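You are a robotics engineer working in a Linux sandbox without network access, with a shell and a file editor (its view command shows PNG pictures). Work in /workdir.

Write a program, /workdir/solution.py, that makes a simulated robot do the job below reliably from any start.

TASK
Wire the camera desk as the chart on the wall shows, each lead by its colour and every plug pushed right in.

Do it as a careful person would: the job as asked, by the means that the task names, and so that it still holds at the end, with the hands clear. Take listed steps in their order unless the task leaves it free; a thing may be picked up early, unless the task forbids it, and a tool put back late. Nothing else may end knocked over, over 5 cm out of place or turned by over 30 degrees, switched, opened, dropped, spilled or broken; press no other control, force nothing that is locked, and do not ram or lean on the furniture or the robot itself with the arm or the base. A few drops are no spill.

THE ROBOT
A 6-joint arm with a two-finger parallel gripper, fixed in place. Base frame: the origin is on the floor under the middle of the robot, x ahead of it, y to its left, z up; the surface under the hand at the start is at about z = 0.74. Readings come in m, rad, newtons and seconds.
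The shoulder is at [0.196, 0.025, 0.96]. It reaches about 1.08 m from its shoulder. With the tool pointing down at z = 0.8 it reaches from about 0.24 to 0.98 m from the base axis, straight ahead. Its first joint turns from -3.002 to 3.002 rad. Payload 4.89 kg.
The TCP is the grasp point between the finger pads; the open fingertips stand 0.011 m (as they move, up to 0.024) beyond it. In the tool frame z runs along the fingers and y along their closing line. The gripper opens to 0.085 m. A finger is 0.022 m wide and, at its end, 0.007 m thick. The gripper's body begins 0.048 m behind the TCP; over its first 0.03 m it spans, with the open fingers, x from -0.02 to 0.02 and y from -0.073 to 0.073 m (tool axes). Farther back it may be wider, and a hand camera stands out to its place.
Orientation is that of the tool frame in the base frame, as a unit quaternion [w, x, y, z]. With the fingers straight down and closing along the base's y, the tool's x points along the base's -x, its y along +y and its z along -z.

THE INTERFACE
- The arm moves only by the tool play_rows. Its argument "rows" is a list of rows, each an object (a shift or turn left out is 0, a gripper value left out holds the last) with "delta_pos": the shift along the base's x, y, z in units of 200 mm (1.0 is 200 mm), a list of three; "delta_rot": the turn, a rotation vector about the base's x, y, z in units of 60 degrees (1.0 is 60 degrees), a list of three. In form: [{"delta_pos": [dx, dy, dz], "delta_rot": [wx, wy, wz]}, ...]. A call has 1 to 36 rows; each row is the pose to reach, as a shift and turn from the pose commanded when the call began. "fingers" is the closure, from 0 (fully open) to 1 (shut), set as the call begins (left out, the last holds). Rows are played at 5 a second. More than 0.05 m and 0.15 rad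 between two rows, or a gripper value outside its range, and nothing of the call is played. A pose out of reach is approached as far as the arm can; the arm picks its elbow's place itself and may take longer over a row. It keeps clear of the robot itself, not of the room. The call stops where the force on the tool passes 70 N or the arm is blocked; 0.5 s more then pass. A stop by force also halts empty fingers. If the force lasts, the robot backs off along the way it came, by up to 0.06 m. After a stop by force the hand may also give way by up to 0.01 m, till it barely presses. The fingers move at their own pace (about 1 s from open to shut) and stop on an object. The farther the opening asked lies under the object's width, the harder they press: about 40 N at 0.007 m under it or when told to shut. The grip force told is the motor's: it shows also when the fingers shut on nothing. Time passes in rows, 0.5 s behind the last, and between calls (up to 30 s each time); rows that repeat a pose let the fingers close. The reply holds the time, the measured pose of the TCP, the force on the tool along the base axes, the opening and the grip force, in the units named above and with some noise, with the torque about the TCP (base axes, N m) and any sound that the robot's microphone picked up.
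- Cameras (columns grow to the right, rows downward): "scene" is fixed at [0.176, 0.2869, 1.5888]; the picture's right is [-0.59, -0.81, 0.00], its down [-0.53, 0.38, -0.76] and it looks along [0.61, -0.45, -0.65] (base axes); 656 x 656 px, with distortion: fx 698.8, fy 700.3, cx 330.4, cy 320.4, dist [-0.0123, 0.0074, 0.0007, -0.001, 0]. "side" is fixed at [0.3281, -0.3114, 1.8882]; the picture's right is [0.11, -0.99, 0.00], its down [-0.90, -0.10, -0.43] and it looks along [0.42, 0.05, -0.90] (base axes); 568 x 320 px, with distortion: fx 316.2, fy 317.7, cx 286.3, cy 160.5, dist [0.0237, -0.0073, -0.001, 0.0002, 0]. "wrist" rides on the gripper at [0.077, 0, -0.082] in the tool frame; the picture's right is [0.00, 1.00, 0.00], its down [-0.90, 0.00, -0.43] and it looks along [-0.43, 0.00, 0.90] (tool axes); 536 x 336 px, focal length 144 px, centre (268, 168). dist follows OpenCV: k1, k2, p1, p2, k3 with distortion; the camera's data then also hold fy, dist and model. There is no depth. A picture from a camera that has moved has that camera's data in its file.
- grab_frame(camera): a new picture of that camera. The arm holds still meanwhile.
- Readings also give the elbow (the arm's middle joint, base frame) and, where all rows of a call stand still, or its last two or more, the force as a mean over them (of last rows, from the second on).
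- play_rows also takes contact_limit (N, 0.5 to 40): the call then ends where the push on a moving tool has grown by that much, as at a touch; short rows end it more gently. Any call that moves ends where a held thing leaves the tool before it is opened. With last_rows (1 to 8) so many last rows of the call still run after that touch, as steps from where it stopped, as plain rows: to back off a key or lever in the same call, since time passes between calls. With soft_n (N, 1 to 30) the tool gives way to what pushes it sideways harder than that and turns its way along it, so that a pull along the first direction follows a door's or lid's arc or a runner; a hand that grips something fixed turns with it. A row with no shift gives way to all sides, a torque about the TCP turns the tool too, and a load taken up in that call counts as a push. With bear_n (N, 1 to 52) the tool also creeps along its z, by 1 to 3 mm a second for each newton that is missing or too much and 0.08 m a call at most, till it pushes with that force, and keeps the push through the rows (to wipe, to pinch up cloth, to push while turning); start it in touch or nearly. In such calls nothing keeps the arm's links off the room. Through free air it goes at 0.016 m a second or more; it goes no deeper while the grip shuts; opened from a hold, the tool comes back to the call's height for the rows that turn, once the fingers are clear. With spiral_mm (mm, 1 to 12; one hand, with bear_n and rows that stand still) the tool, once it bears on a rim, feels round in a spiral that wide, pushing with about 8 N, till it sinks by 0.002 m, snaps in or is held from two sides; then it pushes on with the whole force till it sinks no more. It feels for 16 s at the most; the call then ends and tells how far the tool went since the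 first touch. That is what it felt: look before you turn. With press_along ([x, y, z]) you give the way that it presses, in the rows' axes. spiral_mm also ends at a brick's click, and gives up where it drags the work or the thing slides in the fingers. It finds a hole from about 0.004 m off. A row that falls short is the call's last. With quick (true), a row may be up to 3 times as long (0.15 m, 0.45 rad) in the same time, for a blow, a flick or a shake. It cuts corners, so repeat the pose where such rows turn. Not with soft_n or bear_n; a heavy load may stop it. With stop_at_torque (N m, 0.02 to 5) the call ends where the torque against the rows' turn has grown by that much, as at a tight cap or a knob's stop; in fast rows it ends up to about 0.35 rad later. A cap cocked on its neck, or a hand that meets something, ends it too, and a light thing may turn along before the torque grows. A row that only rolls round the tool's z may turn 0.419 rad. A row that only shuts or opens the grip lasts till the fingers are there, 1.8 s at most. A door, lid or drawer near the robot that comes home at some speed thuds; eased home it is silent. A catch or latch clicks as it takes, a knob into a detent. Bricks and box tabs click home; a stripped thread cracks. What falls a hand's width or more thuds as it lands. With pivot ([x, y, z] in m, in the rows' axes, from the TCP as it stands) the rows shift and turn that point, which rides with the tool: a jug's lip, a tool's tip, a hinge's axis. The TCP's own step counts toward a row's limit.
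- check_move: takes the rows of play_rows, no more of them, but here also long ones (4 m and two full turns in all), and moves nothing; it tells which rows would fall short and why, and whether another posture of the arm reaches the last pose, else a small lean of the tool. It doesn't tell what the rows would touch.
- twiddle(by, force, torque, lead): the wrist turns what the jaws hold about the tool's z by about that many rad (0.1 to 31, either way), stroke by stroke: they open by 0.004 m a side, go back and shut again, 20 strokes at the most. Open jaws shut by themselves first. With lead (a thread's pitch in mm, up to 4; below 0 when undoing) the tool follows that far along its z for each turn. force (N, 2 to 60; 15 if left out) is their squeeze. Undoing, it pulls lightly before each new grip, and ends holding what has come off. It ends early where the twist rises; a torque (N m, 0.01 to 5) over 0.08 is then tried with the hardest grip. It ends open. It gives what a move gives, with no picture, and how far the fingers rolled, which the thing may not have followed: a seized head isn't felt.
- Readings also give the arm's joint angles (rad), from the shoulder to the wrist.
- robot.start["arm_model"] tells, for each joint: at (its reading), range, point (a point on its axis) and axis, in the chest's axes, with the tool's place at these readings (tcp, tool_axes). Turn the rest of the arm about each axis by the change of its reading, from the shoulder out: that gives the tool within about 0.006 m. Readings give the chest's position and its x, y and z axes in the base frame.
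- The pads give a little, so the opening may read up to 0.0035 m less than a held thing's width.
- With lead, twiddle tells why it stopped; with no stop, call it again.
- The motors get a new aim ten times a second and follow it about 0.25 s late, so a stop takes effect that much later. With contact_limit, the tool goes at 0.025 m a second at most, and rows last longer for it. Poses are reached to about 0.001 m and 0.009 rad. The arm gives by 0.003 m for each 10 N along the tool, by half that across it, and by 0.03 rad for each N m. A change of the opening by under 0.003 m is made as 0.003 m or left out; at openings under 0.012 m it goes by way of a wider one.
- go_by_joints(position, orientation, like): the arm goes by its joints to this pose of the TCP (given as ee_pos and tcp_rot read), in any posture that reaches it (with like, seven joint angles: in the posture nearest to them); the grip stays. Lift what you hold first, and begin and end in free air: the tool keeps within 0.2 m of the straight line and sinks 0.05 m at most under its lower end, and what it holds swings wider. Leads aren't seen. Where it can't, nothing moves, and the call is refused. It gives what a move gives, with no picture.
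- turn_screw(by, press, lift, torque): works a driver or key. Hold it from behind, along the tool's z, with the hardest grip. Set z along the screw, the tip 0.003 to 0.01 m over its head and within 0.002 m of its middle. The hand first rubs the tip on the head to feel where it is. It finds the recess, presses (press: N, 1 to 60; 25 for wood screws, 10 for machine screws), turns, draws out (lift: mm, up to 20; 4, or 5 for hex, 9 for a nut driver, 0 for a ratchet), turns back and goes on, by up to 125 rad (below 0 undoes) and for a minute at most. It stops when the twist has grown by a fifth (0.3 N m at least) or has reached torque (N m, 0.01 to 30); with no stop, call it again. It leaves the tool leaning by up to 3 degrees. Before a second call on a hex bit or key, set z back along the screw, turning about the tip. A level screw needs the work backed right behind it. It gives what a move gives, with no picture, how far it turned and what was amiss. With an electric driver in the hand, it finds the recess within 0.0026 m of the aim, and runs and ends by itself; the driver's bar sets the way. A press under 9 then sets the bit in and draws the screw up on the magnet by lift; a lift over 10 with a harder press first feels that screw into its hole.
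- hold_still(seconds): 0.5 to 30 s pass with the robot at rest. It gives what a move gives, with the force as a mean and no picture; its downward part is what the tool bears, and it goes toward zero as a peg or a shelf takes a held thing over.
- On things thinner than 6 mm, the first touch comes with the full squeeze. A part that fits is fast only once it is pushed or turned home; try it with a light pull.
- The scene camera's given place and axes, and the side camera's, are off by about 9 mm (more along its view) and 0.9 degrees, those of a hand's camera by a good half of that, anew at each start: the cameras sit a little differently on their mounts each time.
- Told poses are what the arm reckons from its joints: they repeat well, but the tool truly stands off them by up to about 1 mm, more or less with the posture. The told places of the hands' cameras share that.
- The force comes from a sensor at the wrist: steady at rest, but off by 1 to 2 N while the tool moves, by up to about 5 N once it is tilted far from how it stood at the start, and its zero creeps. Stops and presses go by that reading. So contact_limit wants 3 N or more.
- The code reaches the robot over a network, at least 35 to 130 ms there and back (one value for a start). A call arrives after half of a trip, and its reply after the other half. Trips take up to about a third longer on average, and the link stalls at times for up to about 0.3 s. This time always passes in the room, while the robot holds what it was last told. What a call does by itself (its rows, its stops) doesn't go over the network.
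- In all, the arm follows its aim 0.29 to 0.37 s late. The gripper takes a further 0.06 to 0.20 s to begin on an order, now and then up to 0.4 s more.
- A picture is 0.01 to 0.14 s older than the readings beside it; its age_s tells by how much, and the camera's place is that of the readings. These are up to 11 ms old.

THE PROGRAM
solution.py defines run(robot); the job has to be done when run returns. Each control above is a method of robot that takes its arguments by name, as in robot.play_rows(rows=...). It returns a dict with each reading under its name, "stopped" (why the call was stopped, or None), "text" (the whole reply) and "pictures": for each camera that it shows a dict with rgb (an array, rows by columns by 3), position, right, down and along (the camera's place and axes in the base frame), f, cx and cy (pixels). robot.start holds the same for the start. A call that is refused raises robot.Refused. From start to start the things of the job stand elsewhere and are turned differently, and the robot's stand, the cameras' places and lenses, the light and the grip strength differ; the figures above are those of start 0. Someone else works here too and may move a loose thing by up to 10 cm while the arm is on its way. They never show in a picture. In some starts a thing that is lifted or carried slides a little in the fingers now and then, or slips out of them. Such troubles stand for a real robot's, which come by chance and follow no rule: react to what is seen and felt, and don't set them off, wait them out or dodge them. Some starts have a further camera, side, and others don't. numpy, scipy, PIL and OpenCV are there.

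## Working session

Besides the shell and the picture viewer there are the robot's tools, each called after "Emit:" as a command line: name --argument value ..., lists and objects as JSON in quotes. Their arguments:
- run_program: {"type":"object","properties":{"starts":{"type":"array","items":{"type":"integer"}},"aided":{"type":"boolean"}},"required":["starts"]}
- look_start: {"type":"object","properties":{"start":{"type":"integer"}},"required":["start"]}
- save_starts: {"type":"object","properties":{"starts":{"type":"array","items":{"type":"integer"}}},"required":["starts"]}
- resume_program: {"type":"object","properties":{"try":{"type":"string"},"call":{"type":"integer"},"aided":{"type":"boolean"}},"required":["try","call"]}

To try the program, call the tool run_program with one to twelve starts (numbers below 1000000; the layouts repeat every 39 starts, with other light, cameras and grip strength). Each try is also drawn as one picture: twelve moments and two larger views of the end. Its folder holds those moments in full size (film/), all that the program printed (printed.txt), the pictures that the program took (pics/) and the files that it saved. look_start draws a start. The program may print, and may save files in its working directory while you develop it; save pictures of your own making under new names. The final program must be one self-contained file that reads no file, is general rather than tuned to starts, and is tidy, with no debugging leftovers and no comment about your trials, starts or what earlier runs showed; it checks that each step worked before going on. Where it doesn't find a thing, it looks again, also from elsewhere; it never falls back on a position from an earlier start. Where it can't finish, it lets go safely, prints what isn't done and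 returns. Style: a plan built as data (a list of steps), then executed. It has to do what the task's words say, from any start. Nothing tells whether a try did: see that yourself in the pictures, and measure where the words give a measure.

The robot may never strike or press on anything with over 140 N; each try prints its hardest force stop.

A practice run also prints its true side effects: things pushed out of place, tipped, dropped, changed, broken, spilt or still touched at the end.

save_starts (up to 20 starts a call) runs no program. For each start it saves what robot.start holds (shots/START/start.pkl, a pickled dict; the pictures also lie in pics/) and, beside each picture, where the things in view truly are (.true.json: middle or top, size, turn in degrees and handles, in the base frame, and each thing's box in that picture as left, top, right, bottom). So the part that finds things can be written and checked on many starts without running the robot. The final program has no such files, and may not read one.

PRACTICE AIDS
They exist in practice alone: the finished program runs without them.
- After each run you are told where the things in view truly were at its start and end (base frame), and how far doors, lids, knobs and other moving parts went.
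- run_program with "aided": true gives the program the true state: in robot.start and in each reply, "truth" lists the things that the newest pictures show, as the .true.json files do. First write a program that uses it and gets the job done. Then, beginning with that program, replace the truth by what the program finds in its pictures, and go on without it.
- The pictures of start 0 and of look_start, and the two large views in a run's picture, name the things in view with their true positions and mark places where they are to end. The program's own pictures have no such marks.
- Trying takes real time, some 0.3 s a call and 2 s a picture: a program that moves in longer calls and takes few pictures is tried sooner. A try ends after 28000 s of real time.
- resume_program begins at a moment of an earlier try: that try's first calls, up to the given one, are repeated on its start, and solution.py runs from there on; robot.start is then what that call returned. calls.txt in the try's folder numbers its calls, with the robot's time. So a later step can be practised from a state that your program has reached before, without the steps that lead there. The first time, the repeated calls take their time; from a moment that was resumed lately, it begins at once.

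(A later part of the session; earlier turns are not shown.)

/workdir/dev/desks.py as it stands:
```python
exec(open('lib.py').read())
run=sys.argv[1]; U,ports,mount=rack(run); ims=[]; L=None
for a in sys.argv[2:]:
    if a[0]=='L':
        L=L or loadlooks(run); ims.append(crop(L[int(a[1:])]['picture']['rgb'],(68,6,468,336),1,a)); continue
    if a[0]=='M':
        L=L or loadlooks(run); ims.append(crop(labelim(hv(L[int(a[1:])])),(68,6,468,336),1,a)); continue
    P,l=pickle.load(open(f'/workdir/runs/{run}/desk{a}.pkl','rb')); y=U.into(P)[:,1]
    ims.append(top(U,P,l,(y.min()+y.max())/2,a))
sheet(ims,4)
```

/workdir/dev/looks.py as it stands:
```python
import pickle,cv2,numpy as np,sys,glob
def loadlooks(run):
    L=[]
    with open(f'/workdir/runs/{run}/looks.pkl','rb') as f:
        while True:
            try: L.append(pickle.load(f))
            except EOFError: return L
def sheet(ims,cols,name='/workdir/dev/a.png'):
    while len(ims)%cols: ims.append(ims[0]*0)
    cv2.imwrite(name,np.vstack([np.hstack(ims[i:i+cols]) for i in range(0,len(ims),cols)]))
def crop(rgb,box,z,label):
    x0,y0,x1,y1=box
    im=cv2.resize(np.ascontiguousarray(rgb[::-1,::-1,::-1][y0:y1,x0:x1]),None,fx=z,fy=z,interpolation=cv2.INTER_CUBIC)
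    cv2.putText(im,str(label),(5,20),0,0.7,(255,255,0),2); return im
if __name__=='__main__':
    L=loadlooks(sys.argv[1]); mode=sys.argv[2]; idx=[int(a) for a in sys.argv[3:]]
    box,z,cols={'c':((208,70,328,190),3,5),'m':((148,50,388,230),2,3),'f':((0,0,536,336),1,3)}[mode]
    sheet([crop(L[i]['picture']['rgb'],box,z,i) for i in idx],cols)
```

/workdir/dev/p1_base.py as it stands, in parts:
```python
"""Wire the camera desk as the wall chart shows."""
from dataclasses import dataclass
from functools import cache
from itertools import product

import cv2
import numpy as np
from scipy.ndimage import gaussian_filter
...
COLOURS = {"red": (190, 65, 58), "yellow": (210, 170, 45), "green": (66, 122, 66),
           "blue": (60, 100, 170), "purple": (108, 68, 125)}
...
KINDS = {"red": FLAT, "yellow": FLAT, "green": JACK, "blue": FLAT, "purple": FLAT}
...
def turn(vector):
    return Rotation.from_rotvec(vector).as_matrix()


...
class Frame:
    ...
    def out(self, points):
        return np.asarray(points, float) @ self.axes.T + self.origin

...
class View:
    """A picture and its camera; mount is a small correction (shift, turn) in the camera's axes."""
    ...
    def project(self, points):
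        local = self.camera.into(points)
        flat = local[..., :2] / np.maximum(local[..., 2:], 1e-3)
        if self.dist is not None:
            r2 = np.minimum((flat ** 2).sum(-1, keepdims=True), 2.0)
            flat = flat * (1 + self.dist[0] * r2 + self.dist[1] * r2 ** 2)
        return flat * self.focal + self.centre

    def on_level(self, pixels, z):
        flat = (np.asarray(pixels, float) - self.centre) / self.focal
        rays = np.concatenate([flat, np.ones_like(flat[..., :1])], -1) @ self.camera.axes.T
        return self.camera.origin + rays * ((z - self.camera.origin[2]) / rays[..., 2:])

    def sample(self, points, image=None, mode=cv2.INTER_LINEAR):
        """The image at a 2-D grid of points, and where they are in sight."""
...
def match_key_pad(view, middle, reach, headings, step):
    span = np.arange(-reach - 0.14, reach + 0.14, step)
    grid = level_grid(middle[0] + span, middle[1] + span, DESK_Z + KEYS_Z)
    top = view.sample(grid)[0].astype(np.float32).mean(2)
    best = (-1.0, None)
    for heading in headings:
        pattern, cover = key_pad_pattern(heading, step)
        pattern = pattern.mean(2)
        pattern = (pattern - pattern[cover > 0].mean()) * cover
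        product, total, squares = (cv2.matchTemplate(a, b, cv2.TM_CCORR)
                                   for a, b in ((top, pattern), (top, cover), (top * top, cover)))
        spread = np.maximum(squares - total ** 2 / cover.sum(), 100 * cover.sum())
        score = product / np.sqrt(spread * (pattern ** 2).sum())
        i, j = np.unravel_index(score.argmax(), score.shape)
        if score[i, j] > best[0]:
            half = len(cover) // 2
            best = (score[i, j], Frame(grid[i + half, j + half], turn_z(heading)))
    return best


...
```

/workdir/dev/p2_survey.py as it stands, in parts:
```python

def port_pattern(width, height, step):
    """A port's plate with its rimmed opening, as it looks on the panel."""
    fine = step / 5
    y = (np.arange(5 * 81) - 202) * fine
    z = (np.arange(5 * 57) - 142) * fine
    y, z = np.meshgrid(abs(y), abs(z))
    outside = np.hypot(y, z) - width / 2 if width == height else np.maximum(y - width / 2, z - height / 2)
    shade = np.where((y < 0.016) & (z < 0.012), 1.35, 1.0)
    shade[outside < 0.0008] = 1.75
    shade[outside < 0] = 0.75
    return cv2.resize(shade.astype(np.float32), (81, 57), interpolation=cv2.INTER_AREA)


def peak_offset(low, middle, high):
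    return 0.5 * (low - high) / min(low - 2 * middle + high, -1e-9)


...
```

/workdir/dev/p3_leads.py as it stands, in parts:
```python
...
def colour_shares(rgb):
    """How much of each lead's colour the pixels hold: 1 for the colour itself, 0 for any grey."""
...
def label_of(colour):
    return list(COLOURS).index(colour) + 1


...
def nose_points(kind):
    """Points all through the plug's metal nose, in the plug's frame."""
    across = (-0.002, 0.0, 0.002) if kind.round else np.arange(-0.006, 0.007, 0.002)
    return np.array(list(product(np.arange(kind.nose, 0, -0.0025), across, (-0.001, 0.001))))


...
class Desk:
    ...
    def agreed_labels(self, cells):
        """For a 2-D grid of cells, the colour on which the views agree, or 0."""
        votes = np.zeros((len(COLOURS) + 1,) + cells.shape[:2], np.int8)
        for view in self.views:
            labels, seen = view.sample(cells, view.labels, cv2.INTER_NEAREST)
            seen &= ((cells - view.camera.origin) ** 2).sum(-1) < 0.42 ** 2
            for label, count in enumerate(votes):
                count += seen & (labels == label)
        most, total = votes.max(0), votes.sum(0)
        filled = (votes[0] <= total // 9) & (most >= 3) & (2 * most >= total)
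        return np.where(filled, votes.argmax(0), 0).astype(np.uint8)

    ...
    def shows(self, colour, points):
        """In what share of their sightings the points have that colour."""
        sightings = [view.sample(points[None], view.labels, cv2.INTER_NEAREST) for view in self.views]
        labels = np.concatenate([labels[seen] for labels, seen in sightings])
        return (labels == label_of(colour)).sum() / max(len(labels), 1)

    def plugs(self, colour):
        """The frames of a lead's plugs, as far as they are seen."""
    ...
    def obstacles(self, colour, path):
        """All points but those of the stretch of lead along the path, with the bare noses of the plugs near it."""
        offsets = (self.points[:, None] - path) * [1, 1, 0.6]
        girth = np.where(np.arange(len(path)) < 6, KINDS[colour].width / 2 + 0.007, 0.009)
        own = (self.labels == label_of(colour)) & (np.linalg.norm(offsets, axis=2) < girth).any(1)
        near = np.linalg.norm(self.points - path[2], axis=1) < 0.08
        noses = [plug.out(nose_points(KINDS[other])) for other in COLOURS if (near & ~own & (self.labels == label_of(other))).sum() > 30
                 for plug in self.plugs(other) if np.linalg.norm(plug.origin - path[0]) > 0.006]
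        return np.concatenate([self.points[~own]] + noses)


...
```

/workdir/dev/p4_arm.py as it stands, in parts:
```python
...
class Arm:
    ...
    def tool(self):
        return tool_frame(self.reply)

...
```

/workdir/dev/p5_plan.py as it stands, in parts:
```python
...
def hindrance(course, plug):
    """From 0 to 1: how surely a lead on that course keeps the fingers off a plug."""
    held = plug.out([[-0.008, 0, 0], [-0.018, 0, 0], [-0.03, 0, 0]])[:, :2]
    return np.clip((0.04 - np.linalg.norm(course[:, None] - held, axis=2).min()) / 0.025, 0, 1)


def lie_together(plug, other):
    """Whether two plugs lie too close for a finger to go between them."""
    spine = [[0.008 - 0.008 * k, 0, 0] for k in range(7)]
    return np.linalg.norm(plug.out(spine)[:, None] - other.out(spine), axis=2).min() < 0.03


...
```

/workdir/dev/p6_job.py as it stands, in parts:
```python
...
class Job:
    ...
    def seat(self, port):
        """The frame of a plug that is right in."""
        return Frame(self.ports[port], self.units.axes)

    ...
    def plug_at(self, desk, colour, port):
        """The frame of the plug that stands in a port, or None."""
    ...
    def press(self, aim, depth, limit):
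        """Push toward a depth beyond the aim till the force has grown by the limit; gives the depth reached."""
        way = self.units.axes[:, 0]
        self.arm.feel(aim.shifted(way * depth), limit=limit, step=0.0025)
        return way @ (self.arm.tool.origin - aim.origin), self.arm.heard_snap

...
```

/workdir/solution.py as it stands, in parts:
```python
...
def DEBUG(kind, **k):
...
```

```bash
cd /workdir; cat dev/p6_job.py
```

```text
# ---------------------------------------------------------------- the job

# Poses of the tool: x, y, z in the units' frame, heading and lean in degrees.
OVERVIEW = (-0.25, 0.0, 0.27, 0, 20)
CHART_STATIONS = [(-0.25, 0.2, 0.27, 0, 50), (-0.2, 0.1, 0.33, 15, 55), (-0.2, 0.3, 0.33, -10, 55)]
SURVEY = [(-0.07, 0.20, 0.14, 30, 30), (-0.09, 0.26, 0.20, 0, 12), (-0.05, 0.26, 0.11, 0, 35),
          (-0.08, 0.12, 0.13, -35, 35), (-0.05, 0.10, 0.11, 0, 35), (-0.07, -0.02, 0.10, 0, 48),
          (-0.05, -0.10, 0.11, 0, 35), (-0.08, -0.10, 0.13, 30, 35), (-0.09, -0.12, 0.20, 0, 12),
          (-0.06, -0.23, 0.11, 0, 38), (-0.07, -0.35, 0.11, 0, 42), (-0.08, -0.25, 0.13, -35, 35)]
# The leads are looked over in a zigzag along the units; a second row lies farther back.
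ZIGZAG = [(-0.08, 0.15, 12), (-0.19, 0.17, 16), (-0.05, 0.16, 4), (-0.14, 0.14, 20)]
STATIONS = [(x - back, y, z, 0, lean) for back in (0.0, 0.15)
            for y, (x, z, lean) in zip(np.arange(-0.52, 0.45, 0.08), ZIGZAG * 4)]
WHOLE_DESK = (-0.4, 0.3)
HOVER_Z, CARRY_Z = 0.095, 0.07
# The aim at a port, to the left and upward, allows for the droop of a held plug.
AIM = np.array([0.0, -0.0003, 0.0008])
# Against the dark panel a held plug seems this much higher and more nose-up than over the desk.
SEEMING = Frame(np.array([0.0004, 0.0, 0.0002]), turn([0.0, -0.03, 0.0]))
# Its shaded underside makes a plug seem this much higher than it is.
SHADE = 0.0006
# How many points of other leads may lie in the fingers' way, try by try.
TOLERATED = (3, 3, 3, 3, 12, 12, 25, 25, 50, 50, 3, 25)
# Where to try next, to the left and upward, when a plug's nose meets the rim.
SEARCH = np.array([(0, 2), (0, -2), (1.5, 0), (-1.5, 0), (0, 4), (0, -4), (1.5, 2), (-1.5, 2), (1.5, -2), (-1.5, -2)]) / 1000


class Job:
    """What the robot knows of the desk, and the things it does there."""

    def __init__(self, robot):
        self.robot = robot
        self.arm = Arm(robot)
        self.units = None
        self.wiring = {}
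        self.ports = {}
        self.lying = {}
        self.filled = set()
        self.reseated = set()
        self.blocking = set()
        self.views = {}
        self.tugged = []
        self.missed = []

    # ------------------------------------------------------------ looking

    def pose(self, x, y, z, heading, lean):
        """A pose of the tool given in the units' frame, drawn in toward the robot if it is out of reach."""
        pose = self.units.carry(Frame(np.array([x, y, z]), tool_axes(np.radians(heading), np.radians(lean))))
        for _ in range(30):
            if self.arm.reaches(pose, 0.3):
                break
            pose.origin[:2] *= 0.985
        return pose

    def look_from(self, station):
        self.arm.travel(self.pose(*station), gap=OPEN)
        return self.arm.look()

    def all_views(self):
        """A new view of every camera."""
        return [View(self.robot.grab_frame(camera=camera)["pictures"][camera]) for camera in self.robot.start["pictures"]]

    def scan(self, low_y, high_y, far_back):
        """The desk between two values of y; views are kept until the hand touches something."""
        stations = [s for s in STATIONS[:None if far_back else len(STATIONS) // 2] if low_y - 0.2 < s[1] < high_y + 0.2]
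        missing = sorted((station for station in stations if station not in self.views), key=lambda station: station[1])
        if missing and self.units.into(self.arm.tool.origin)[1] > (missing[0][1] + missing[-1][1]) / 2:
            missing.reverse()
        for station in missing:
            self.views[station] = self.look_from(station)
        desk = Desk([self.views[station] for station in stations], self.units, max(low_y - 0.22, -0.57), high_y + 0.22)
        DEBUG('desk', desk=desk)
        return desk

    def seat(self, port):
        """The frame of a plug that is right in."""
        return Frame(self.ports[port], self.units.axes)

    def stands_in(self, colour, plug, port):
        """Whether a plug has its nose in a port."""
        kind, seat = KINDS[colour], self.seat(port)
        depth, *aside = seat.into(plug.out([kind.nose, 0, 0]))
        middle = [-kind.length / 2, 0, 0]
        return (depth > -0.002 and np.hypot(*aside) < 0.01) or np.linalg.norm(plug.out(middle) - seat.out(middle)) < 0.006

    def plug_at(self, desk, colour, port):
        """The frame of the plug that stands in a port, or None."""
        seat, kind = self.seat(port), KINDS[colour]
        plug, fit = fit_plug(desk.views, colour, seat, [0.004, 0.004, 0.002, 0.01 if kind.round else 0.1, 0.1, 0.2])
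        touching = desk.shows(colour, plug.out([[-0.004, 0, 0], [-0.006, 0, 0]])) > 0.6
        DEBUG('at port', colour=colour, port=port, plug=plug, fit=fit, touching=touching, job=self)
        plugs = [plug] if fit > 0.45 and touching else desk.plugs(colour)
        return next((plug for plug in plugs if self.stands_in(colour, plug, port)), None)

    def right_in(self, plug, port, flush):
        """Whether a plug sits straight and at the depth flush; one that was pressed home again has more slack."""
        offset = self.seat(port).relate(plug)
        slack = 1.5 if port in self.reseated else 1.0
        return max((flush - offset.origin[0]) / 0.001, abs(offset.heading) / 0.075, abs(offset.pitch - 0.01) / 0.055) < slack

    def loose_plugs(self, desk, colour):
        """The plugs of a lead that are not in its ports, from left to right."""
        loose = [plug for plug in desk.plugs(colour)
                 if not any(self.stands_in(colour, plug, port) for port in self.wiring[colour])]
        return sorted(loose, key=lambda plug: -self.units.into(plug.origin)[1])

    def note_plugs(self, desk, colour):
        """Note where a lead's loose plugs lie, the left one for its left port; gives those seen by port."""
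        plugs = self.loose_plugs(desk, colour)
        if len(plugs) == 2:
            self.filled -= set(self.wiring[colour])
        empty = [port for port in self.wiring[colour] if port not in self.filled]
        if len(plugs) == 1:
            empty.sort(key=lambda port: np.linalg.norm(self.units.out(self.lying[port].origin) - plugs[0].origin))
        self.lying.update((port, self.units.relate(plug)) for port, plug in zip(empty, plugs))
        return dict(zip(empty, plugs))

    def find_plug(self, port):
        """A close scan of the desk round a port and its lead's loose plugs, and the plug for that port."""
        colour = self.colour_of(port)

        def span(margin):
            ys = [self.lying[end].origin[1] for end in self.wiring[colour] if end not in self.filled] + [PORTS[port][0]]
            return min(ys) - margin, max(ys) + margin

        for bounds, far_back in ((span(0.0), False), (span(0.05), True), (WHOLE_DESK, True)):
            plugs = self.note_plugs(self.scan(*bounds, far_back), colour)
            if set(plugs) | self.filled >= set(self.wiring[colour]):
                break
            if far_back or not plugs:
                self.views = {}
        low_y, high_y = span(0.0)
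        desk = self.scan(low_y, high_y, self.lying[port].origin[0] < -0.15)
        for other, ports in self.wiring.items():
            if other != colour and any(low_y - 0.08 < self.lying[end].origin[1] < high_y + 0.08 for end in set(ports) - self.filled):
                self.note_plugs(desk, other)
        plugs = self.note_plugs(desk, colour)
        if not plugs:
            raise Trouble("the plug was not found")
        plug = plugs.get(port) or next(iter(plugs.values()))
        self.lying[port] = self.units.relate(plug)
        return desk, plug

    def colour_of(self, port):
        return next(colour for colour, ports in self.wiring.items() if port in ports)

    # ------------------------------------------------------------ handling

    def level(self, height):
        return self.units.origin[2] + height

    def laid_flat(self, plug):
        """A plug's frame without the small errors of sight, if it lies flat on the desk."""
        if abs(plug.pitch) < 0.05 and abs(plug.roll) < 0.1 and plug.origin[2] < self.level(THICK / 2 + 0.0032):
            return Frame(np.r_[plug.origin[:2], self.level(THICK / 2)], turn_z(plug.heading))
        return plug.shifted(-SHADE * UP)

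    def hover(self, grip, colour, plug):
        """Go over a grip; if it is on a plug, make sure that this still lies where it was seen."""
        self.arm.travel(backed_off(grip.tool, self.level(HOVER_Z)), gap=grip.opening)
        self.views = {}
        if plug is None:
            return
        seen, fit = fit_plug([self.arm.look()], colour, plug, [0.003, 0.003, 0.0005, 0.02, 0.02, 0.05], (0.005, 0.002))
        DEBUG('hover', shift=plug.into(seen.origin), fit=fit)
        if fit < 0.45 or np.linalg.norm(seen.origin - plug.origin) > 0.004:
            raise Trouble(f"the {colour} plug is not where it was seen")

    def let_go(self, opening):
        """Open the fingers a little and draw them out the way they came."""
        self.arm.grip(opening)
        if self.arm.feel(backed_off(self.arm.tool, self.level(HOVER_Z))):
            self.arm.grip(opening + 0.012)
            self.arm.feel(backed_off(self.arm.tool, self.level(HOVER_Z)), limit=12)

    def take(self, grip, width, slack=0.0022):
        """Go down to a grip, or to the desk if that is higher, and shut the fingers on a thing of that width."""
        arm = self.arm
        arm.aim = arm.tool
        arm.feel(grip.tool, limit=6, step=0.004)
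        sunk = min(grip.tool.out([FINGER / 2, 0, TIP])[2] - self.level(0.0), 0.0)
        if arm.tool.origin[2] > grip.tool.origin[2] - sunk + 0.0025:
            trouble = "something lay under the fingers"
        else:
            arm.grip(max(width - 0.012, 0))
            if -0.0022 < arm.gap - width < slack:
                return
            trouble = f"the fingers shut to {arm.gap:.4f} m"
        self.missed.append(grip)
        self.let_go(grip.opening)
        raise Trouble(trouble)

    def take_plug(self, colour, plug, grip):
        """Take hold of a plug; gives its frame in the tool's."""
        self.hover(grip, colour, plug)
        self.take(grip, KINDS[colour].width)
        # The pads centre the plug and square it up.
        held = self.arm.tool.relate(plug)
        return Frame(held.origin * [1, 0, 1], turn([0, -np.arctan2(held.axes[2, 0], held.axes[0, 0]), 0]))

    def seen_in_hand(self, colour, held, doubt):
        """The held plug's frame in the tool's by the hand camera, and how well it fits."""
        view = self.arm.look(mask_hand=False)
        tool = self.arm.tool
        seen, fit = fit_plug([view], colour, tool.carry(held), [doubt, 1e-4, doubt, 1e-3, 25 * doubt, 1e-3],
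                             (2 * doubt, 0.004, 0.002, 0.0015), ends_only=True)
        DEBUG('in hand', colour=colour, arm=self.arm, held=held, seen=tool.relate(seen), fit=fit)
        return tool.relate(seen), fit

    def carry(self, width, *goals):
        self.arm.aim = self.arm.tool
        stopped = self.arm.feel(*goals)
        if self.arm.gap < width - 0.003:
            raise Trouble("the plug slipped out")
        if stopped:
            raise Trouble("the lead caught on something")

    def press(self, aim, depth, limit):
        """Push toward a depth beyond the aim till the force has grown by the limit; gives the depth reached."""
        way = self.units.axes[:, 0]
        self.arm.feel(aim.shifted(way * depth), limit=limit, step=0.0025)
        return way @ (self.arm.tool.origin - aim.origin), self.arm.heard_snap

    def ease(self):
        """Take the push off."""
        arm, way = self.arm, self.units.axes[:, 0]
        arm.move(arm.aim.shifted(way * (way @ (arm.tool.origin - arm.aim.origin) + 0.0005)))

    def push_in(self, home, kind):
        """Push the held plug into its port till it snaps; home is the tool's pose with the plug right in."""
        arm, (way, left, up) = self.arm, self.units.axes.T
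        depth, snapped = self.press(home, 0.009, 22)
        aim, rim = home, min(depth, 0.003 - kind.nose)
        for sideways, upward in SEARCH:
            if snapped or depth > rim + 0.001:
                break
            back, aim = aim.shifted(way * (rim - 0.004)), home.shifted(left * sideways + up * upward)
            arm.move(back, aim.shifted(way * (rim - 0.004)))
            depth, snapped = self.press(aim, rim + 0.007, 11)
            DEBUG('search', depth=depth, sideways=sideways, upward=upward)
        for limit in (24, 32):
            if snapped or depth <= rim + 0.001:
                break
            self.ease()
            depth, snapped = self.press(aim, 0.013, limit)
        DEBUG('pushed', depth=depth, snapped=snapped, offset=self.units.axes.T @ (arm.tool.origin - home.origin))
        self.ease()
        return snapped

    def plug_in(self, colour, plug, grip, port):
        """Take a plug and push it into a port; failing that, lay it down again."""
        arm, kind, way = self.arm, KINDS[colour], self.units.axes[:, 0]
        target = self.seat(port).shifted(self.units.axes @ AIM)
        held = self.take_plug(colour, plug, grip)
        taken = arm.tool
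        lifted = backed_off(taken, taken.origin[2] + CARRY_Z - THICK / 2)
        way_back = [lifted, taken]
        try:
            first, fit = self.seen_in_hand(colour, held, 0.002)
            if fit > 0.6 and np.linalg.norm(first.origin - held.origin) > 0.004:
                held = first
            home = target.carry(held.inverse())
            before = home.shifted(-way * (kind.nose + 0.009))
            above = before.shifted(UP * (CARRY_Z - PORT_Z) - way * 0.012)
            self.carry(kind.width, lifted, above, before)
            way_back = [before, above] + way_back
            later, fit = self.seen_in_hand(colour, first, 0.004)
            slid, nose = first.carry(SEEMING).relate(later), np.array([kind.nose, 0, 0])
            if fit > 0.6 and (np.linalg.norm(slid.out(nose) - nose) > 0.0028 or abs(slid.pitch) > 0.09):
                DEBUG('slid', by=slid.origin, pitch=float(np.degrees(slid.pitch)))
                home = target.carry(held.carry(slid).inverse())
                if hits_units(self.units, Grip(home, kind.width)) or not arm.reaches(home, 0.25):
                    raise Trouble("the plug slid too far in the fingers")
                before = home.shifted(-way * (kind.nose + 0.009))
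            arm.settle(before)
            if not self.push_in(home, kind):
                raise Trouble("the plug did not go in")
        except Trouble:
            if arm.gap > kind.width - 0.003:
                arm.feel(*way_back, limit=12)
            raise
        finally:
            self.let_go(kind.width + 0.008)

    def reseat(self, desk, colour, plug, port):
        """Straighten a plug that stands in its port and push it right in."""
        arm, kind, way = self.arm, KINDS[colour], self.units.axes[:, 0]
        plug = plug.shifted(-SHADE * UP)
        grip = plan_grasp(desk, arm, colour, plug, self.seat(port), 60, self.missed)
        DEBUG('grasp', colour=colour, port='RESEAT ' + port, plug=plug, grip=grip, job=self)
        if grip is None:
            raise Trouble("the plug cannot be got at")
        home = self.seat(port).carry(self.take_plug(colour, plug, grip).inverse())
        try:
            arm.aim = arm.tool
            arm.feel(home.shifted(way * self.seat(port).into(plug.origin)[0]), limit=20, step=0.001)
            depth, snapped = self.press(home, 0.009, 26)
            DEBUG('pushed', depth=depth, snapped=snapped, offset=self.units.axes.T @ (arm.tool.origin - home.origin))
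            self.ease()
            self.reseated.add(port)
        finally:
            self.let_go(kind.width + 0.008)

    def tug(self, port, tolerated, coming=np.zeros((0, 2))):
        """Drag a port's plug to where it lies free, also of a lead that is about to lie on the course coming."""
        arm, colour, y = self.arm, self.colour_of(port), self.lying[port].origin[1]
        plug = self.laid_flat(self.units.carry(self.lying[port]))
        anchor = next((self.ports[end] for end in self.wiring[colour] if end in self.filled), None)
        coming = self.units.out(np.c_[coming, np.zeros(len(coming))])[:, :2]
        tug = plan_tug(self.scan(y, y, True), arm, colour, plug, anchor, coming, tolerated, self.missed, self.tugged)
        if tug is None:
            raise Trouble(f"the {colour} plug cannot be got at")
        DEBUG('tug', colour=colour, ahead=len(coming) > 0, spot=self.units.into(tug.spot), width=tug.width, shift=self.units.axes.T @ (tug.end.tool.origin - tug.grip.tool.origin))
        by_body = tug.width > 2 * CABLE_RADIUS
        self.tugged.append(tug.spot)
        self.hover(tug.grip, colour, plug if by_body else None)
        self.take(tug.grip, tug.width, 0.0038 if by_body else 0.0022)
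        arm.aim = start = arm.tool
        end = tug.end.tool.shifted(UP * (start.origin[2] - tug.grip.tool.origin[2]))
        # A cable is let go just over the desk with the fingers wide, lest it cling to a pad.
        laid = [end.shifted(UP * 0.001)] if by_body else []
        try:
            arm.feel(start.shifted(UP * 0.008), end.shifted(UP * 0.008), *laid, limit=6)
        finally:
            self.let_go(tug.end.opening)

    # ------------------------------------------------------------ the steps

    def find_units(self):
        """Find the row of units, with the arm swung aside if it hides them, and then from close by."""
        start = self.arm.tool
        drawn_in = Frame(np.r_[0.42 * start.origin[:2] / np.linalg.norm(start.origin[:2]), DESK_Z + 0.36], start.axes)
        for swing in (None, 0.0, -0.5, 0.0, 0.5, 1.0):
            if swing is not None:
                self.arm.travel(Frame(np.zeros(3), turn_z(swing)).carry(drawn_in))
            self.units, score = max(map(find_units, self.all_views()), key=lambda found: found[1])
            if score > 0.8:
                units, score = find_units(self.look_from(OVERVIEW))
                if score > 0.65 and np.linalg.norm(units.origin - self.units.origin) < 0.1:
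                    self.units = units
                    return
                self.arm.travel(drawn_in)
        self.units = None
        raise Trouble("they were not seen")

    def read_chart(self):
        for station in [OVERVIEW] + CHART_STATIONS:
            self.arm.travel(self.pose(*station))
            for view in self.all_views():
                colours = chart_colours(view, self.units)
                if colours:
                    self.wiring = dict(zip(colours, CHART_ROWS))
                    return
        raise Trouble("its rows were not all seen")

    def find_ports(self):
        views = []
        for back, aside in ((0.0, 0.0), (0.01, 0.03), (0.005, -0.03)):
            views += [self.look_from((x - back, y + aside, *rest)) for x, y, *rest in SURVEY]
            try:
                self.arm.mount, self.units, self.ports = fit_ports(views, self.units)
                DEBUG('rack', job=self)
                return
            except Trouble as trouble:
                print(f"{trouble}; looking again")
        raise Trouble("they were not all seen")

    def find_leads(self):
        """Note where the plugs lie. Each is looked for again in its turn; one not seen now, first before its port."""
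        self.lying = {port: Frame(np.array([-0.1, y, 0.0]), np.eye(3)) for port, (y, _, _) in PORTS.items()}
        desk = self.scan(*WHOLE_DESK, False)
        for colour in self.wiring:
            self.note_plugs(desk, colour)

    def connect(self, port, may_replan=False):
        """Plug a lead's end into its port, after dragging aside any loose plug that the lead would then cover."""
        colour, tugs = self.colour_of(port), []
        cleared = set(self.wiring[colour])
        for attempt, tolerated in enumerate(TOLERATED):
            try:
                desk, plug = self.find_plug(port)
                plug = self.laid_flat(plug)
                grip = plan_grasp(desk, self.arm, colour, plug, self.seat(port), tolerated, self.missed)
                DEBUG('grasp', colour=colour, port=port, plug=plug, grip=grip, job=self)
                if grip is None:
                    self.blocking |= {(port, lead, frozenset(lead) & self.filled) for other, lead in self.wiring.items()
                                      if other != colour and desk.lies_by(other, plug)}
                orders = best_orders(self.lying, self.filled, self.blocking)
                if may_replan and attempt == 0 and orders[port][0] > min(orders.values())[0] + 0.3:
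                    raise Replan
                course = course_with(self.lying, self.wiring[colour], self.filled | {port})
                covered = [other for other in orders if other not in cleared and hindrance(course, self.lying[other]) > 0.55]
                if grip is None:
                    # The plug itself and the loose plugs that lie against it are tugged by turns.
                    blockers = [other for other in orders if other == port or lie_together(self.lying[other], self.lying[port])]
                    tugs.append(min(blockers, key=lambda other: (tugs.count(other), other != port)))
                    self.tug(tugs[-1], tolerated)
                elif covered:
                    cleared.add(covered[0])
                    self.tug(covered[0], TOLERATED[0], course)
                else:
                    self.plug_in(colour, plug, grip, port)
                    self.filled.add(port)
                    return
            except Trouble as trouble:
                print(f"{colour} lead, {port}: {trouble}; looking again")
                DEBUG('TROUBLE', what=str(trouble))
                self.views = {}
        raise Trouble("the plug is not in")

    def inspect(self):
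        """Look at every port, and put right each plug that is not right in."""
        for rounds_left in range(4, -1, -1):
            self.views = {}
            desk = self.scan(*WHOLE_DESK, False)
            plugs = {(colour, port): self.plug_at(desk, colour, port) for colour, ports in self.wiring.items() for port in ports}
            self.filled = {port for (_, port), plug in plugs.items() if plug}
            # The usual depth of the plugs tells how a flush one looks in these views.
            depths = [self.seat(port).into(plug.origin)[0] for (_, port), plug in plugs.items() if plug]
            flush = np.clip(np.median(depths + [0.0]), -0.0012, 0.0006)
            amiss = [end for end, plug in plugs.items() if not (plug and self.right_in(plug, end[1], flush))]
            if not amiss:
                return
            for colour, port in amiss if rounds_left else []:
                try:
                    y = PORTS[port][0]
                    desk = self.scan(y, y, False)
                    plug = self.plug_at(desk, colour, port)
                    if plug is None:
                        self.connect(port)
                    elif not self.right_in(plug, port, flush):
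                        self.reseat(desk, colour, plug, port)
                except Trouble as trouble:
                    print(f"{colour} lead, {port}: {trouble}")
                    DEBUG('TROUBLE', what=str(trouble))
        raise Trouble("not right in: " + ", ".join(f"{colour} at {port}" for colour, port in amiss))

    def withdraw(self):
        self.arm.travel(self.pose(*OVERVIEW), gap=OPEN)


# ---------------------------------------------------------------- the plan

@dataclass
class Step:
    name: str
    action: object
    port: str = None


PREPARATION = [Step("find the units", Job.find_units), Step("read the chart", Job.read_chart),
               Step("find the ports", Job.find_ports), Step("find the leads", Job.find_leads)]
CLOSING = [Step("see that every plug is right in", Job.inspect), Step("take the hand away", Job.withdraw)]


def wiring_plan(job, given_up):
    """The steps that are left, with the plugs in the best order for the way they lie."""
    _, order = min(best_orders(job.lying, job.filled, job.blocking).values(), default=(0.0, []))
    DEBUG('plan', cost=float(_), order=' '.join(job.colour_of(p)[0].upper() + str(job.wiring[job.colour_of(p)].index(p) + 1) for p in order))
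    return [Step(f"plug the {job.colour_of(port)} lead into {port}", Job.connect, port)
            for port in order if port not in given_up] + CLOSING


def run(robot):
    job = Job(robot)
    for step in PREPARATION:
        try:
            step.action(job)
        except Trouble as trouble:
            print(f"Not done: {step.name} ({trouble}). No lead is plugged in.")
            return
    given_up, replans = set(), 0
    plan = wiring_plan(job, given_up)
    while plan:
        step = plan.pop(0)
        try:
            if step.port:
                step.action(job, step.port, may_replan=replans < 12 and not given_up)
            else:
                step.action(job)
        except Replan:
            replans += 1
            plan = wiring_plan(job, given_up)
        except Trouble as trouble:
            print(f"{'Left for later' if step.port else 'Not done'}: {step.name} ({trouble}).")
            given_up.add(step.port)
    DEBUG('end', job=job)
```

```bash
cd /workdir/dev; mkdir -p bak && cp p1_base.py p2_survey.py p3_leads.py p4_arm.py p5_plan.py p6_job.py bak/; grep -nv "DEBUG" p1_base.py p2_survey.py p3_leads.py p4_arm.py p5_plan.py p6_job.py | awk -F: '{s=$0; sub(/^[^:]*:[^:]*:/,"",s); if (length(s)>120) print length(s)": "$0}'; python3 -m pyflakes --version; python3 --version; ls ../runs | tail -20
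```

```text
131: p2_survey.py:33:    patch, pattern = (image - cv2.GaussianBlur(image, (0, 0), 8) for image in (np.minimum(patch, 1.8 * np.median(patch)), pattern))
125: p2_survey.py:38:    shift = np.array([0, j + peak_offset(*score[i, j - 1:j + 2]) - margin, i + peak_offset(*score[i - 1:i + 2, j]) - margin])
124: p2_survey.py:46:    spread = np.r_[0.006, 0.006, 0.009, [0.012] * 3, 0.02, 0.02, 0.004, 0.03, np.tile([0.0003, 0.0005, 0.0003], len(names))]
125: p3_leads.py:29:        self.purity = {name: share * (max(COLOURS[name]) + 15) / (bright + 15) for name, share in colour_shares(rgb).items()}
121: p3_leads.py:86:        return cv2.remap(image, (pixels[:, None] + offsets[..., None] * normals[:, None]).astype(np.float32), None, mode)
123: p3_leads.py:164:        xs, ys, zs = (np.arange(low, high, self.CELL) for low, high in ((-0.42, -0.001), (low_y, high_y), (0.00125, 0.06)))
136: p3_leads.py:216:            boots = [self.shows(colour, plug.out(-stub - [kind.length, 0, 0])) - self.shows(colour, plug.out(stub)) for plug, _ in fits]
136: p3_leads.py:253:        noses = [plug.out(nose_points(KINDS[other])) for other in COLOURS if (near & ~own & (self.labels == label_of(other))).sum() > 30
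126: p4_arm.py:66:            rows += [Frame(last.origin + shift * k / count, turn(swing * k / count) @ last.axes) for k in range(1, count + 1)]
124: p5_plan.py:12:        return any(abs(self.opening - grip.opening) < 0.001 and np.linalg.norm(self.tool.origin - grip.tool.origin) < 0.0025
125: p6_job.py:27:SEARCH = np.array([(0, 2), (0, -2), (1.5, 0), (-1.5, 0), (0, 4), (0, -4), (1.5, 2), (-1.5, 2), (1.5, -2), (-1.5, -2)]) / 1000
122: p6_job.py:64:        return [View(self.robot.grab_frame(camera=camera)["pictures"][camera]) for camera in self.robot.start["pictures"]]
122: p6_job.py:87:        return (depth > -0.002 and np.hypot(*aside) < 0.01) or np.linalg.norm(plug.out(middle) - seat.out(middle)) < 0.006
125: p6_job.py:102:        return max((flush - offset.origin[0]) / 0.001, abs(offset.heading) / 0.075, abs(offset.pitch - 0.01) / 0.055) < slack
133: p6_job.py:138:            if other != colour and any(low_y - 0.08 < self.lying[end].origin[1] < high_y + 0.08 for end in set(ports) - self.filled):
125: p6_job.py:395:                covered = [other for other in orders if other not in cleared and hindrance(course, self.lying[other]) > 0.55]
128: p6_job.py:398:                    blockers = [other for other in orders if other == port or lie_together(self.lying[other], self.lying[port])]
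129: p6_job.py:419:            plugs = {(colour, port): self.plug_at(desk, colour, port) for colour, ports in self.wiring.items() for port in ports}
Python 3.13.15
013_start49
013_start95
013_start96
013_start97
013_start98
014_start106
014_start116
014_start124
014_start125
014_start51
015_start101
015_start110
015_start114
015_start115
015_start117
015_start124
015_start128
015_start138
015_start144
015_start147
python3.13: No module named pyflakes
```

```bash
cd /workdir/dev; cat > tidy1.py <<'EOF'
def sub(path, old, new):
    s = open(path).read()
    assert s.count(old) == 1, (path, old, s.count(old))
    open(path, 'w').write(s.replace(old, new))

sub('p1_base.py', '''        product, total, squares = (cv2.matchTemplate(a, b, cv2.TM_CCORR)
                                   for a, b in ((top, pattern), (top, cover), (top * top, cover)))''',
'''        likeness, total, squares = (cv2.matchTemplate(a, b, cv2.TM_CCORR)
                                    for a, b in ((top, pattern), (top, cover), (top * top, cover)))''')
sub('p1_base.py', 'score = product / np.sqrt', 'score = likeness / np.sqrt')

sub('p2_survey.py', '''

def port_pattern(''', '''

# ---------------------------------------------------------------- finding the ports

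def port_pattern(''')
sub('p2_survey.py', '''    patch, pattern = (image - cv2.GaussianBlur(image, (0, 0), 8) for image in (np.minimum(patch, 1.8 * np.median(patch)), pattern))
''', '''    patch = np.minimum(patch, 1.8 * np.median(patch))
    patch, pattern = (image - cv2.GaussianBlur(image, (0, 0), 8) for image in (patch, pattern))
''')
sub('p2_survey.py', '''    shift = np.array([0, j + peak_offset(*score[i, j - 1:j + 2]) - margin, i + peak_offset(*score[i - 1:i + 2, j]) - margin])
    return view.project(units.out(place - step * shift))''', '''    column, row = j + peak_offset(*score[i, j - 1:j + 2]), i + peak_offset(*score[i - 1:i + 2, j])
    return view.project(units.out(place - step * np.array([0, column - margin, row - margin])))''')
sub('p2_survey.py', '''    spread = np.r_[0.006, 0.006, 0.009, [0.012] * 3, 0.02, 0.02, 0.004, 0.03, np.tile([0.0003, 0.0005, 0.0003], len(names))]
''', '''    # How far each unknown may be off: the mount (shift, turn), the units (shift, heading) and every port.
    spread = np.r_[[0.006, 0.006, 0.009], [0.012] * 3, [0.02, 0.02, 0.004], 0.03, [0.0003, 0.0005, 0.0003] * len(names)]
''')

sub('p3_leads.py', '''        self.purity = {name: share * (max(COLOURS[name]) + 15) / (bright + 15) for name, share in colour_shares(rgb).items()}
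''', '''        self.purity = {name: share * (max(COLOURS[name]) + 15) / (bright + 15)
                       for name, share in colour_shares(rgb).items()}
''')
sub('p3_leads.py', '''        return cv2.remap(image, (pixels[:, None] + offsets[..., None] * normals[:, None]).astype(np.float32), None, mode)
''', '''        places = pixels[:, None] + offsets[..., None] * normals[:, None]
        return cv2.remap(image, places.astype(np.float32), None, mode)
''')
sub('p3_leads.py', '''        xs, ys, zs = (np.arange(low, high, self.CELL) for low, high in ((-0.42, -0.001), (low_y, high_y), (0.00125, 0.06)))
''', '''        xs, ys, zs = (np.arange(*bounds, self.CELL) for bounds in ((-0.42, -0.001), (low_y, high_y), (0.00125, 0.06)))
''')
sub('p3_leads.py', '''            boots = [self.shows(colour, plug.out(-stub - [kind.length, 0, 0])) - self.shows(colour, plug.out(stub)) for plug, _ in fits]
''', '''            boots = [self.shows(colour, plug.out(-stub - [kind.length, 0, 0])) - self.shows(colour, plug.out(stub))
                     for plug, _ in fits]
''')
sub('p3_leads.py', '''        near = np.linalg.norm(self.points - path[2], axis=1) < 0.08
        noses = [plug.out(nose_points(KINDS[other])) for other in COLOURS if (near & ~own & (self.labels == label_of(other))).sum() > 30
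                 for plug in self.plugs(other) if np.linalg.norm(plug.origin - path[0]) > 0.006]
''', '''        near = self.labels[~own & (np.linalg.norm(self.points - path[2], axis=1) < 0.08)]
        noses = [plug.out(nose_points(KINDS[other])) for other in COLOURS if (near == label_of(other)).sum() > 30
                 for plug in self.plugs(other) if np.linalg.norm(plug.origin - path[0]) > 0.006]
''')

sub('p4_arm.py', '''            rows += [Frame(last.origin + shift * k / count, turn(swing * k / count) @ last.axes) for k in range(1, count + 1)]
''', '''            rows += [Frame(last.origin + shift * k / count, turn(swing * k / count) @ last.axes)
                     for k in range(1, count + 1)]
''')

sub('p5_plan.py', '''        return any(abs(self.opening - grip.opening) < 0.001 and np.linalg.norm(self.tool.origin - grip.tool.origin) < 0.0025
                   for grip in grips)''', '''        return any(abs(self.opening - grip.opening) < 0.001
                   and np.linalg.norm(self.tool.origin - grip.tool.origin) < 0.0025 for grip in grips)''')

sub('p6_job.py', '''SEARCH = np.array([(0, 2), (0, -2), (1.5, 0), (-1.5, 0), (0, 4), (0, -4), (1.5, 2), (-1.5, 2), (1.5, -2), (-1.5, -2)]) / 1000
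''', '''SEARCH = np.array([(0, 2), (0, -2), (1.5, 0), (-1.5, 0), (0, 4), (0, -4),
                   (1.5, 2), (-1.5, 2), (1.5, -2), (-1.5, -2)]) / 1000
''')
sub('p6_job.py', '''        return [View(self.robot.grab_frame(camera=camera)["pictures"][camera]) for camera in self.robot.start["pictures"]]
''', '''        return [View(self.robot.grab_frame(camera=name)["pictures"][name]) for name in self.robot.start["pictures"]]
''')
sub('p6_job.py', '''        return (depth > -0.002 and np.hypot(*aside) < 0.01) or np.linalg.norm(plug.out(middle) - seat.out(middle)) < 0.006
''', '''        nose_in = depth > -0.002 and np.hypot(*aside) < 0.01
        return nose_in or np.linalg.norm(plug.out(middle) - seat.out(middle)) < 0.006
''')
sub('p6_job.py', '''        slack = 1.5 if port in self.reseated else 1.0
        return max((flush - offset.origin[0]) / 0.001, abs(offset.heading) / 0.075, abs(offset.pitch - 0.01) / 0.055) < slack
''', '''        faults = (flush - offset.origin[0]) / 0.001, abs(offset.heading) / 0.075, abs(offset.pitch - 0.01) / 0.055
        return max(faults) < (1.5 if port in self.reseated else 1.0)
''')
sub('p6_job.py', '''            if other != colour and any(low_y - 0.08 < self.lying[end].origin[1] < high_y + 0.08 for end in set(ports) - self.filled):
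''', '''            loose_ys = [self.lying[end].origin[1] for end in ports if end not in self.filled]
            if other != colour and any(low_y - 0.08 < y < high_y + 0.08 for y in loose_ys):
''')
sub('p6_job.py', '''                covered = [other for other in orders if other not in cleared and hindrance(course, self.lying[other]) > 0.55]
''', '''                covered = [end for end in orders if end not in cleared and hindrance(course, self.lying[end]) > 0.55]
''')
sub('p6_job.py', '''                    blockers = [other for other in orders if other == port or lie_together(self.lying[other], self.lying[port])]
                    tugs.append(min(blockers, key=lambda other: (tugs.count(other), other != port)))
''', '''                    blockers = [end for end in orders if lie_together(self.lying[end], self.lying[port])]
                    tugs.append(min(blockers, key=lambda end: (tugs.count(end), end != port)))
''')
sub('p6_job.py', '''            plugs = {(colour, port): self.plug_at(desk, colour, port) for colour, ports in self.wiring.items() for port in ports}
''', '''            plugs = {(colour, port): self.plug_at(desk, colour, port)
                     for colour, ports in self.wiring.items() for port in ports}
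''')
sub('p6_job.py', '''        cleared = set(self.wiring[colour])
''', '''        cleared = set(self.wiring[colour])
        self.filled.discard(port)
''')
sub('p6_job.py', '''            depth, snapped = self.press(home, 0.009, 26)
            DEBUG('pushed', depth=depth, snapped=snapped, offset=self.units.axes.T @ (arm.tool.origin - home.origin))
''', '''            self.press(home, 0.009, 26)
            DEBUG('pushed', snapped=arm.heard_snap, offset=self.units.axes.T @ (arm.tool.origin - home.origin))
''')
EOF
python3 tidy1.py
cat > final.sh <<'EOF'
cd /workdir/dev; cat p1_base.py p2_survey.py p3_leads.py p4_arm.py p5_plan.py p6_job.py | grep -v "DEBUG(" > ../solution.py; python3 -m py_compile ../solution.py; python3 unused.py ../solution.py
EOF
cat > unused.py <<'EOF'
import ast, sys, re, builtins
src = open(sys.argv[1]).read(); tree = ast.parse(src)
for i, l in enumerate(src.split('\n'), 1):
    if len(l) > 120: print('long', i, len(l))
    if l != l.rstrip(): print('trailing', i)
loads = {n.id for n in ast.walk(tree) if isinstance(n, ast.Name) and isinstance(n.ctx, ast.Load)}
attrs = {n.attr for n in ast.walk(tree) if isinstance(n, ast.Attribute) and isinstance(n.ctx, ast.Load)}
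defined = set(dir(builtins))
for n in ast.walk(tree):
    if isinstance(n, (ast.FunctionDef, ast.ClassDef)):
        defined.add(n.name)
        if n.name not in loads | attrs and not n.name.startswith('__'): print('unused def', n.name)
    if isinstance(n, ast.alias):
        nm = n.asname or n.name; defined.add(nm)
        if nm not in loads: print('unused import', nm)
    if isinstance(n, ast.Name) and isinstance(n.ctx, ast.Store): defined.add(n.id)
    if isinstance(n, ast.arg): defined.add(n.arg)
    if isinstance(n, ast.ExceptHandler) and n.name: defined.add(n.name)
    if isinstance(n, ast.Attribute) and isinstance(n.ctx, ast.Store) and n.attr not in attrs: print('unused attr', n.attr)
print('undefined', loads - defined)
for n in tree.body:
    if isinstance(n, ast.Assign):
        for t in ast.walk(n):
            if isinstance(t, ast.Name) and isinstance(t.ctx, ast.Store) and t.id not in loads: print('unused const', t.id)
for f in ast.walk(tree):
    if isinstance(f, ast.FunctionDef):
        ld = {n.id for n in ast.walk(f) if isinstance(n, ast.Name) and isinstance(n.ctx, ast.Load)}
        st = {n.id for n in ast.walk(f) if isinstance(n, ast.Name) and isinstance(n.ctx, ast.Store)} | {a.arg for a in f.args.args}
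        for v in st - ld - {'_', 'self'}: print('unused local', f.name, v)
EOF
bash final.sh; wc ../solution.py; grep -n -i "truth\|debug\|start [0-9]\|open(" ../solution.py
```

```text
unused def run
unused def on_level
undefined set()
unused local agreed_labels count
 1440  8557 70485 ../solution.py
```

```bash
cd /workdir/dev; cat > tidy2.py <<'EOF'
from tidy_sub import sub
sub('p1_base.py', '''    def on_level(self, pixels, z):
        flat = (np.asarray(pixels, float) - self.centre) / self.focal
        rays = np.concatenate([flat, np.ones_like(flat[..., :1])], -1) @ self.camera.axes.T
        return self.camera.origin + rays * ((z - self.camera.origin[2]) / rays[..., 2:])

''', '')
sub('p1_base.py', '''"""Wire the camera desk as the wall chart shows."""
''', '''"""Wire the camera desk as the wall chart shows.

The robot finds the row of units, reads the colours off the chart and measures the ports with its hand camera.
Each plug in turn is looked for, dragged free if other leads hem it in, taken by its body and pushed into its
port till it snaps. At the end every port is looked at, and a plug that is not right in is put right.
"""
''')
sub('p3_leads.py', '''            for label, count in enumerate(votes):
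                count += seen & (labels == label)
''', '''            for label in range(len(votes)):
                votes[label] += seen & (labels == label)
''')
EOF
head -4 tidy1.py > tidy_sub.py; python3 tidy2.py; bash final.sh; grep -n "on_level" lib.py looks.py desks.py t30.py; cp ../solution.py bak/solution_final1.py
```

```text
unused def run
undefined set()
```

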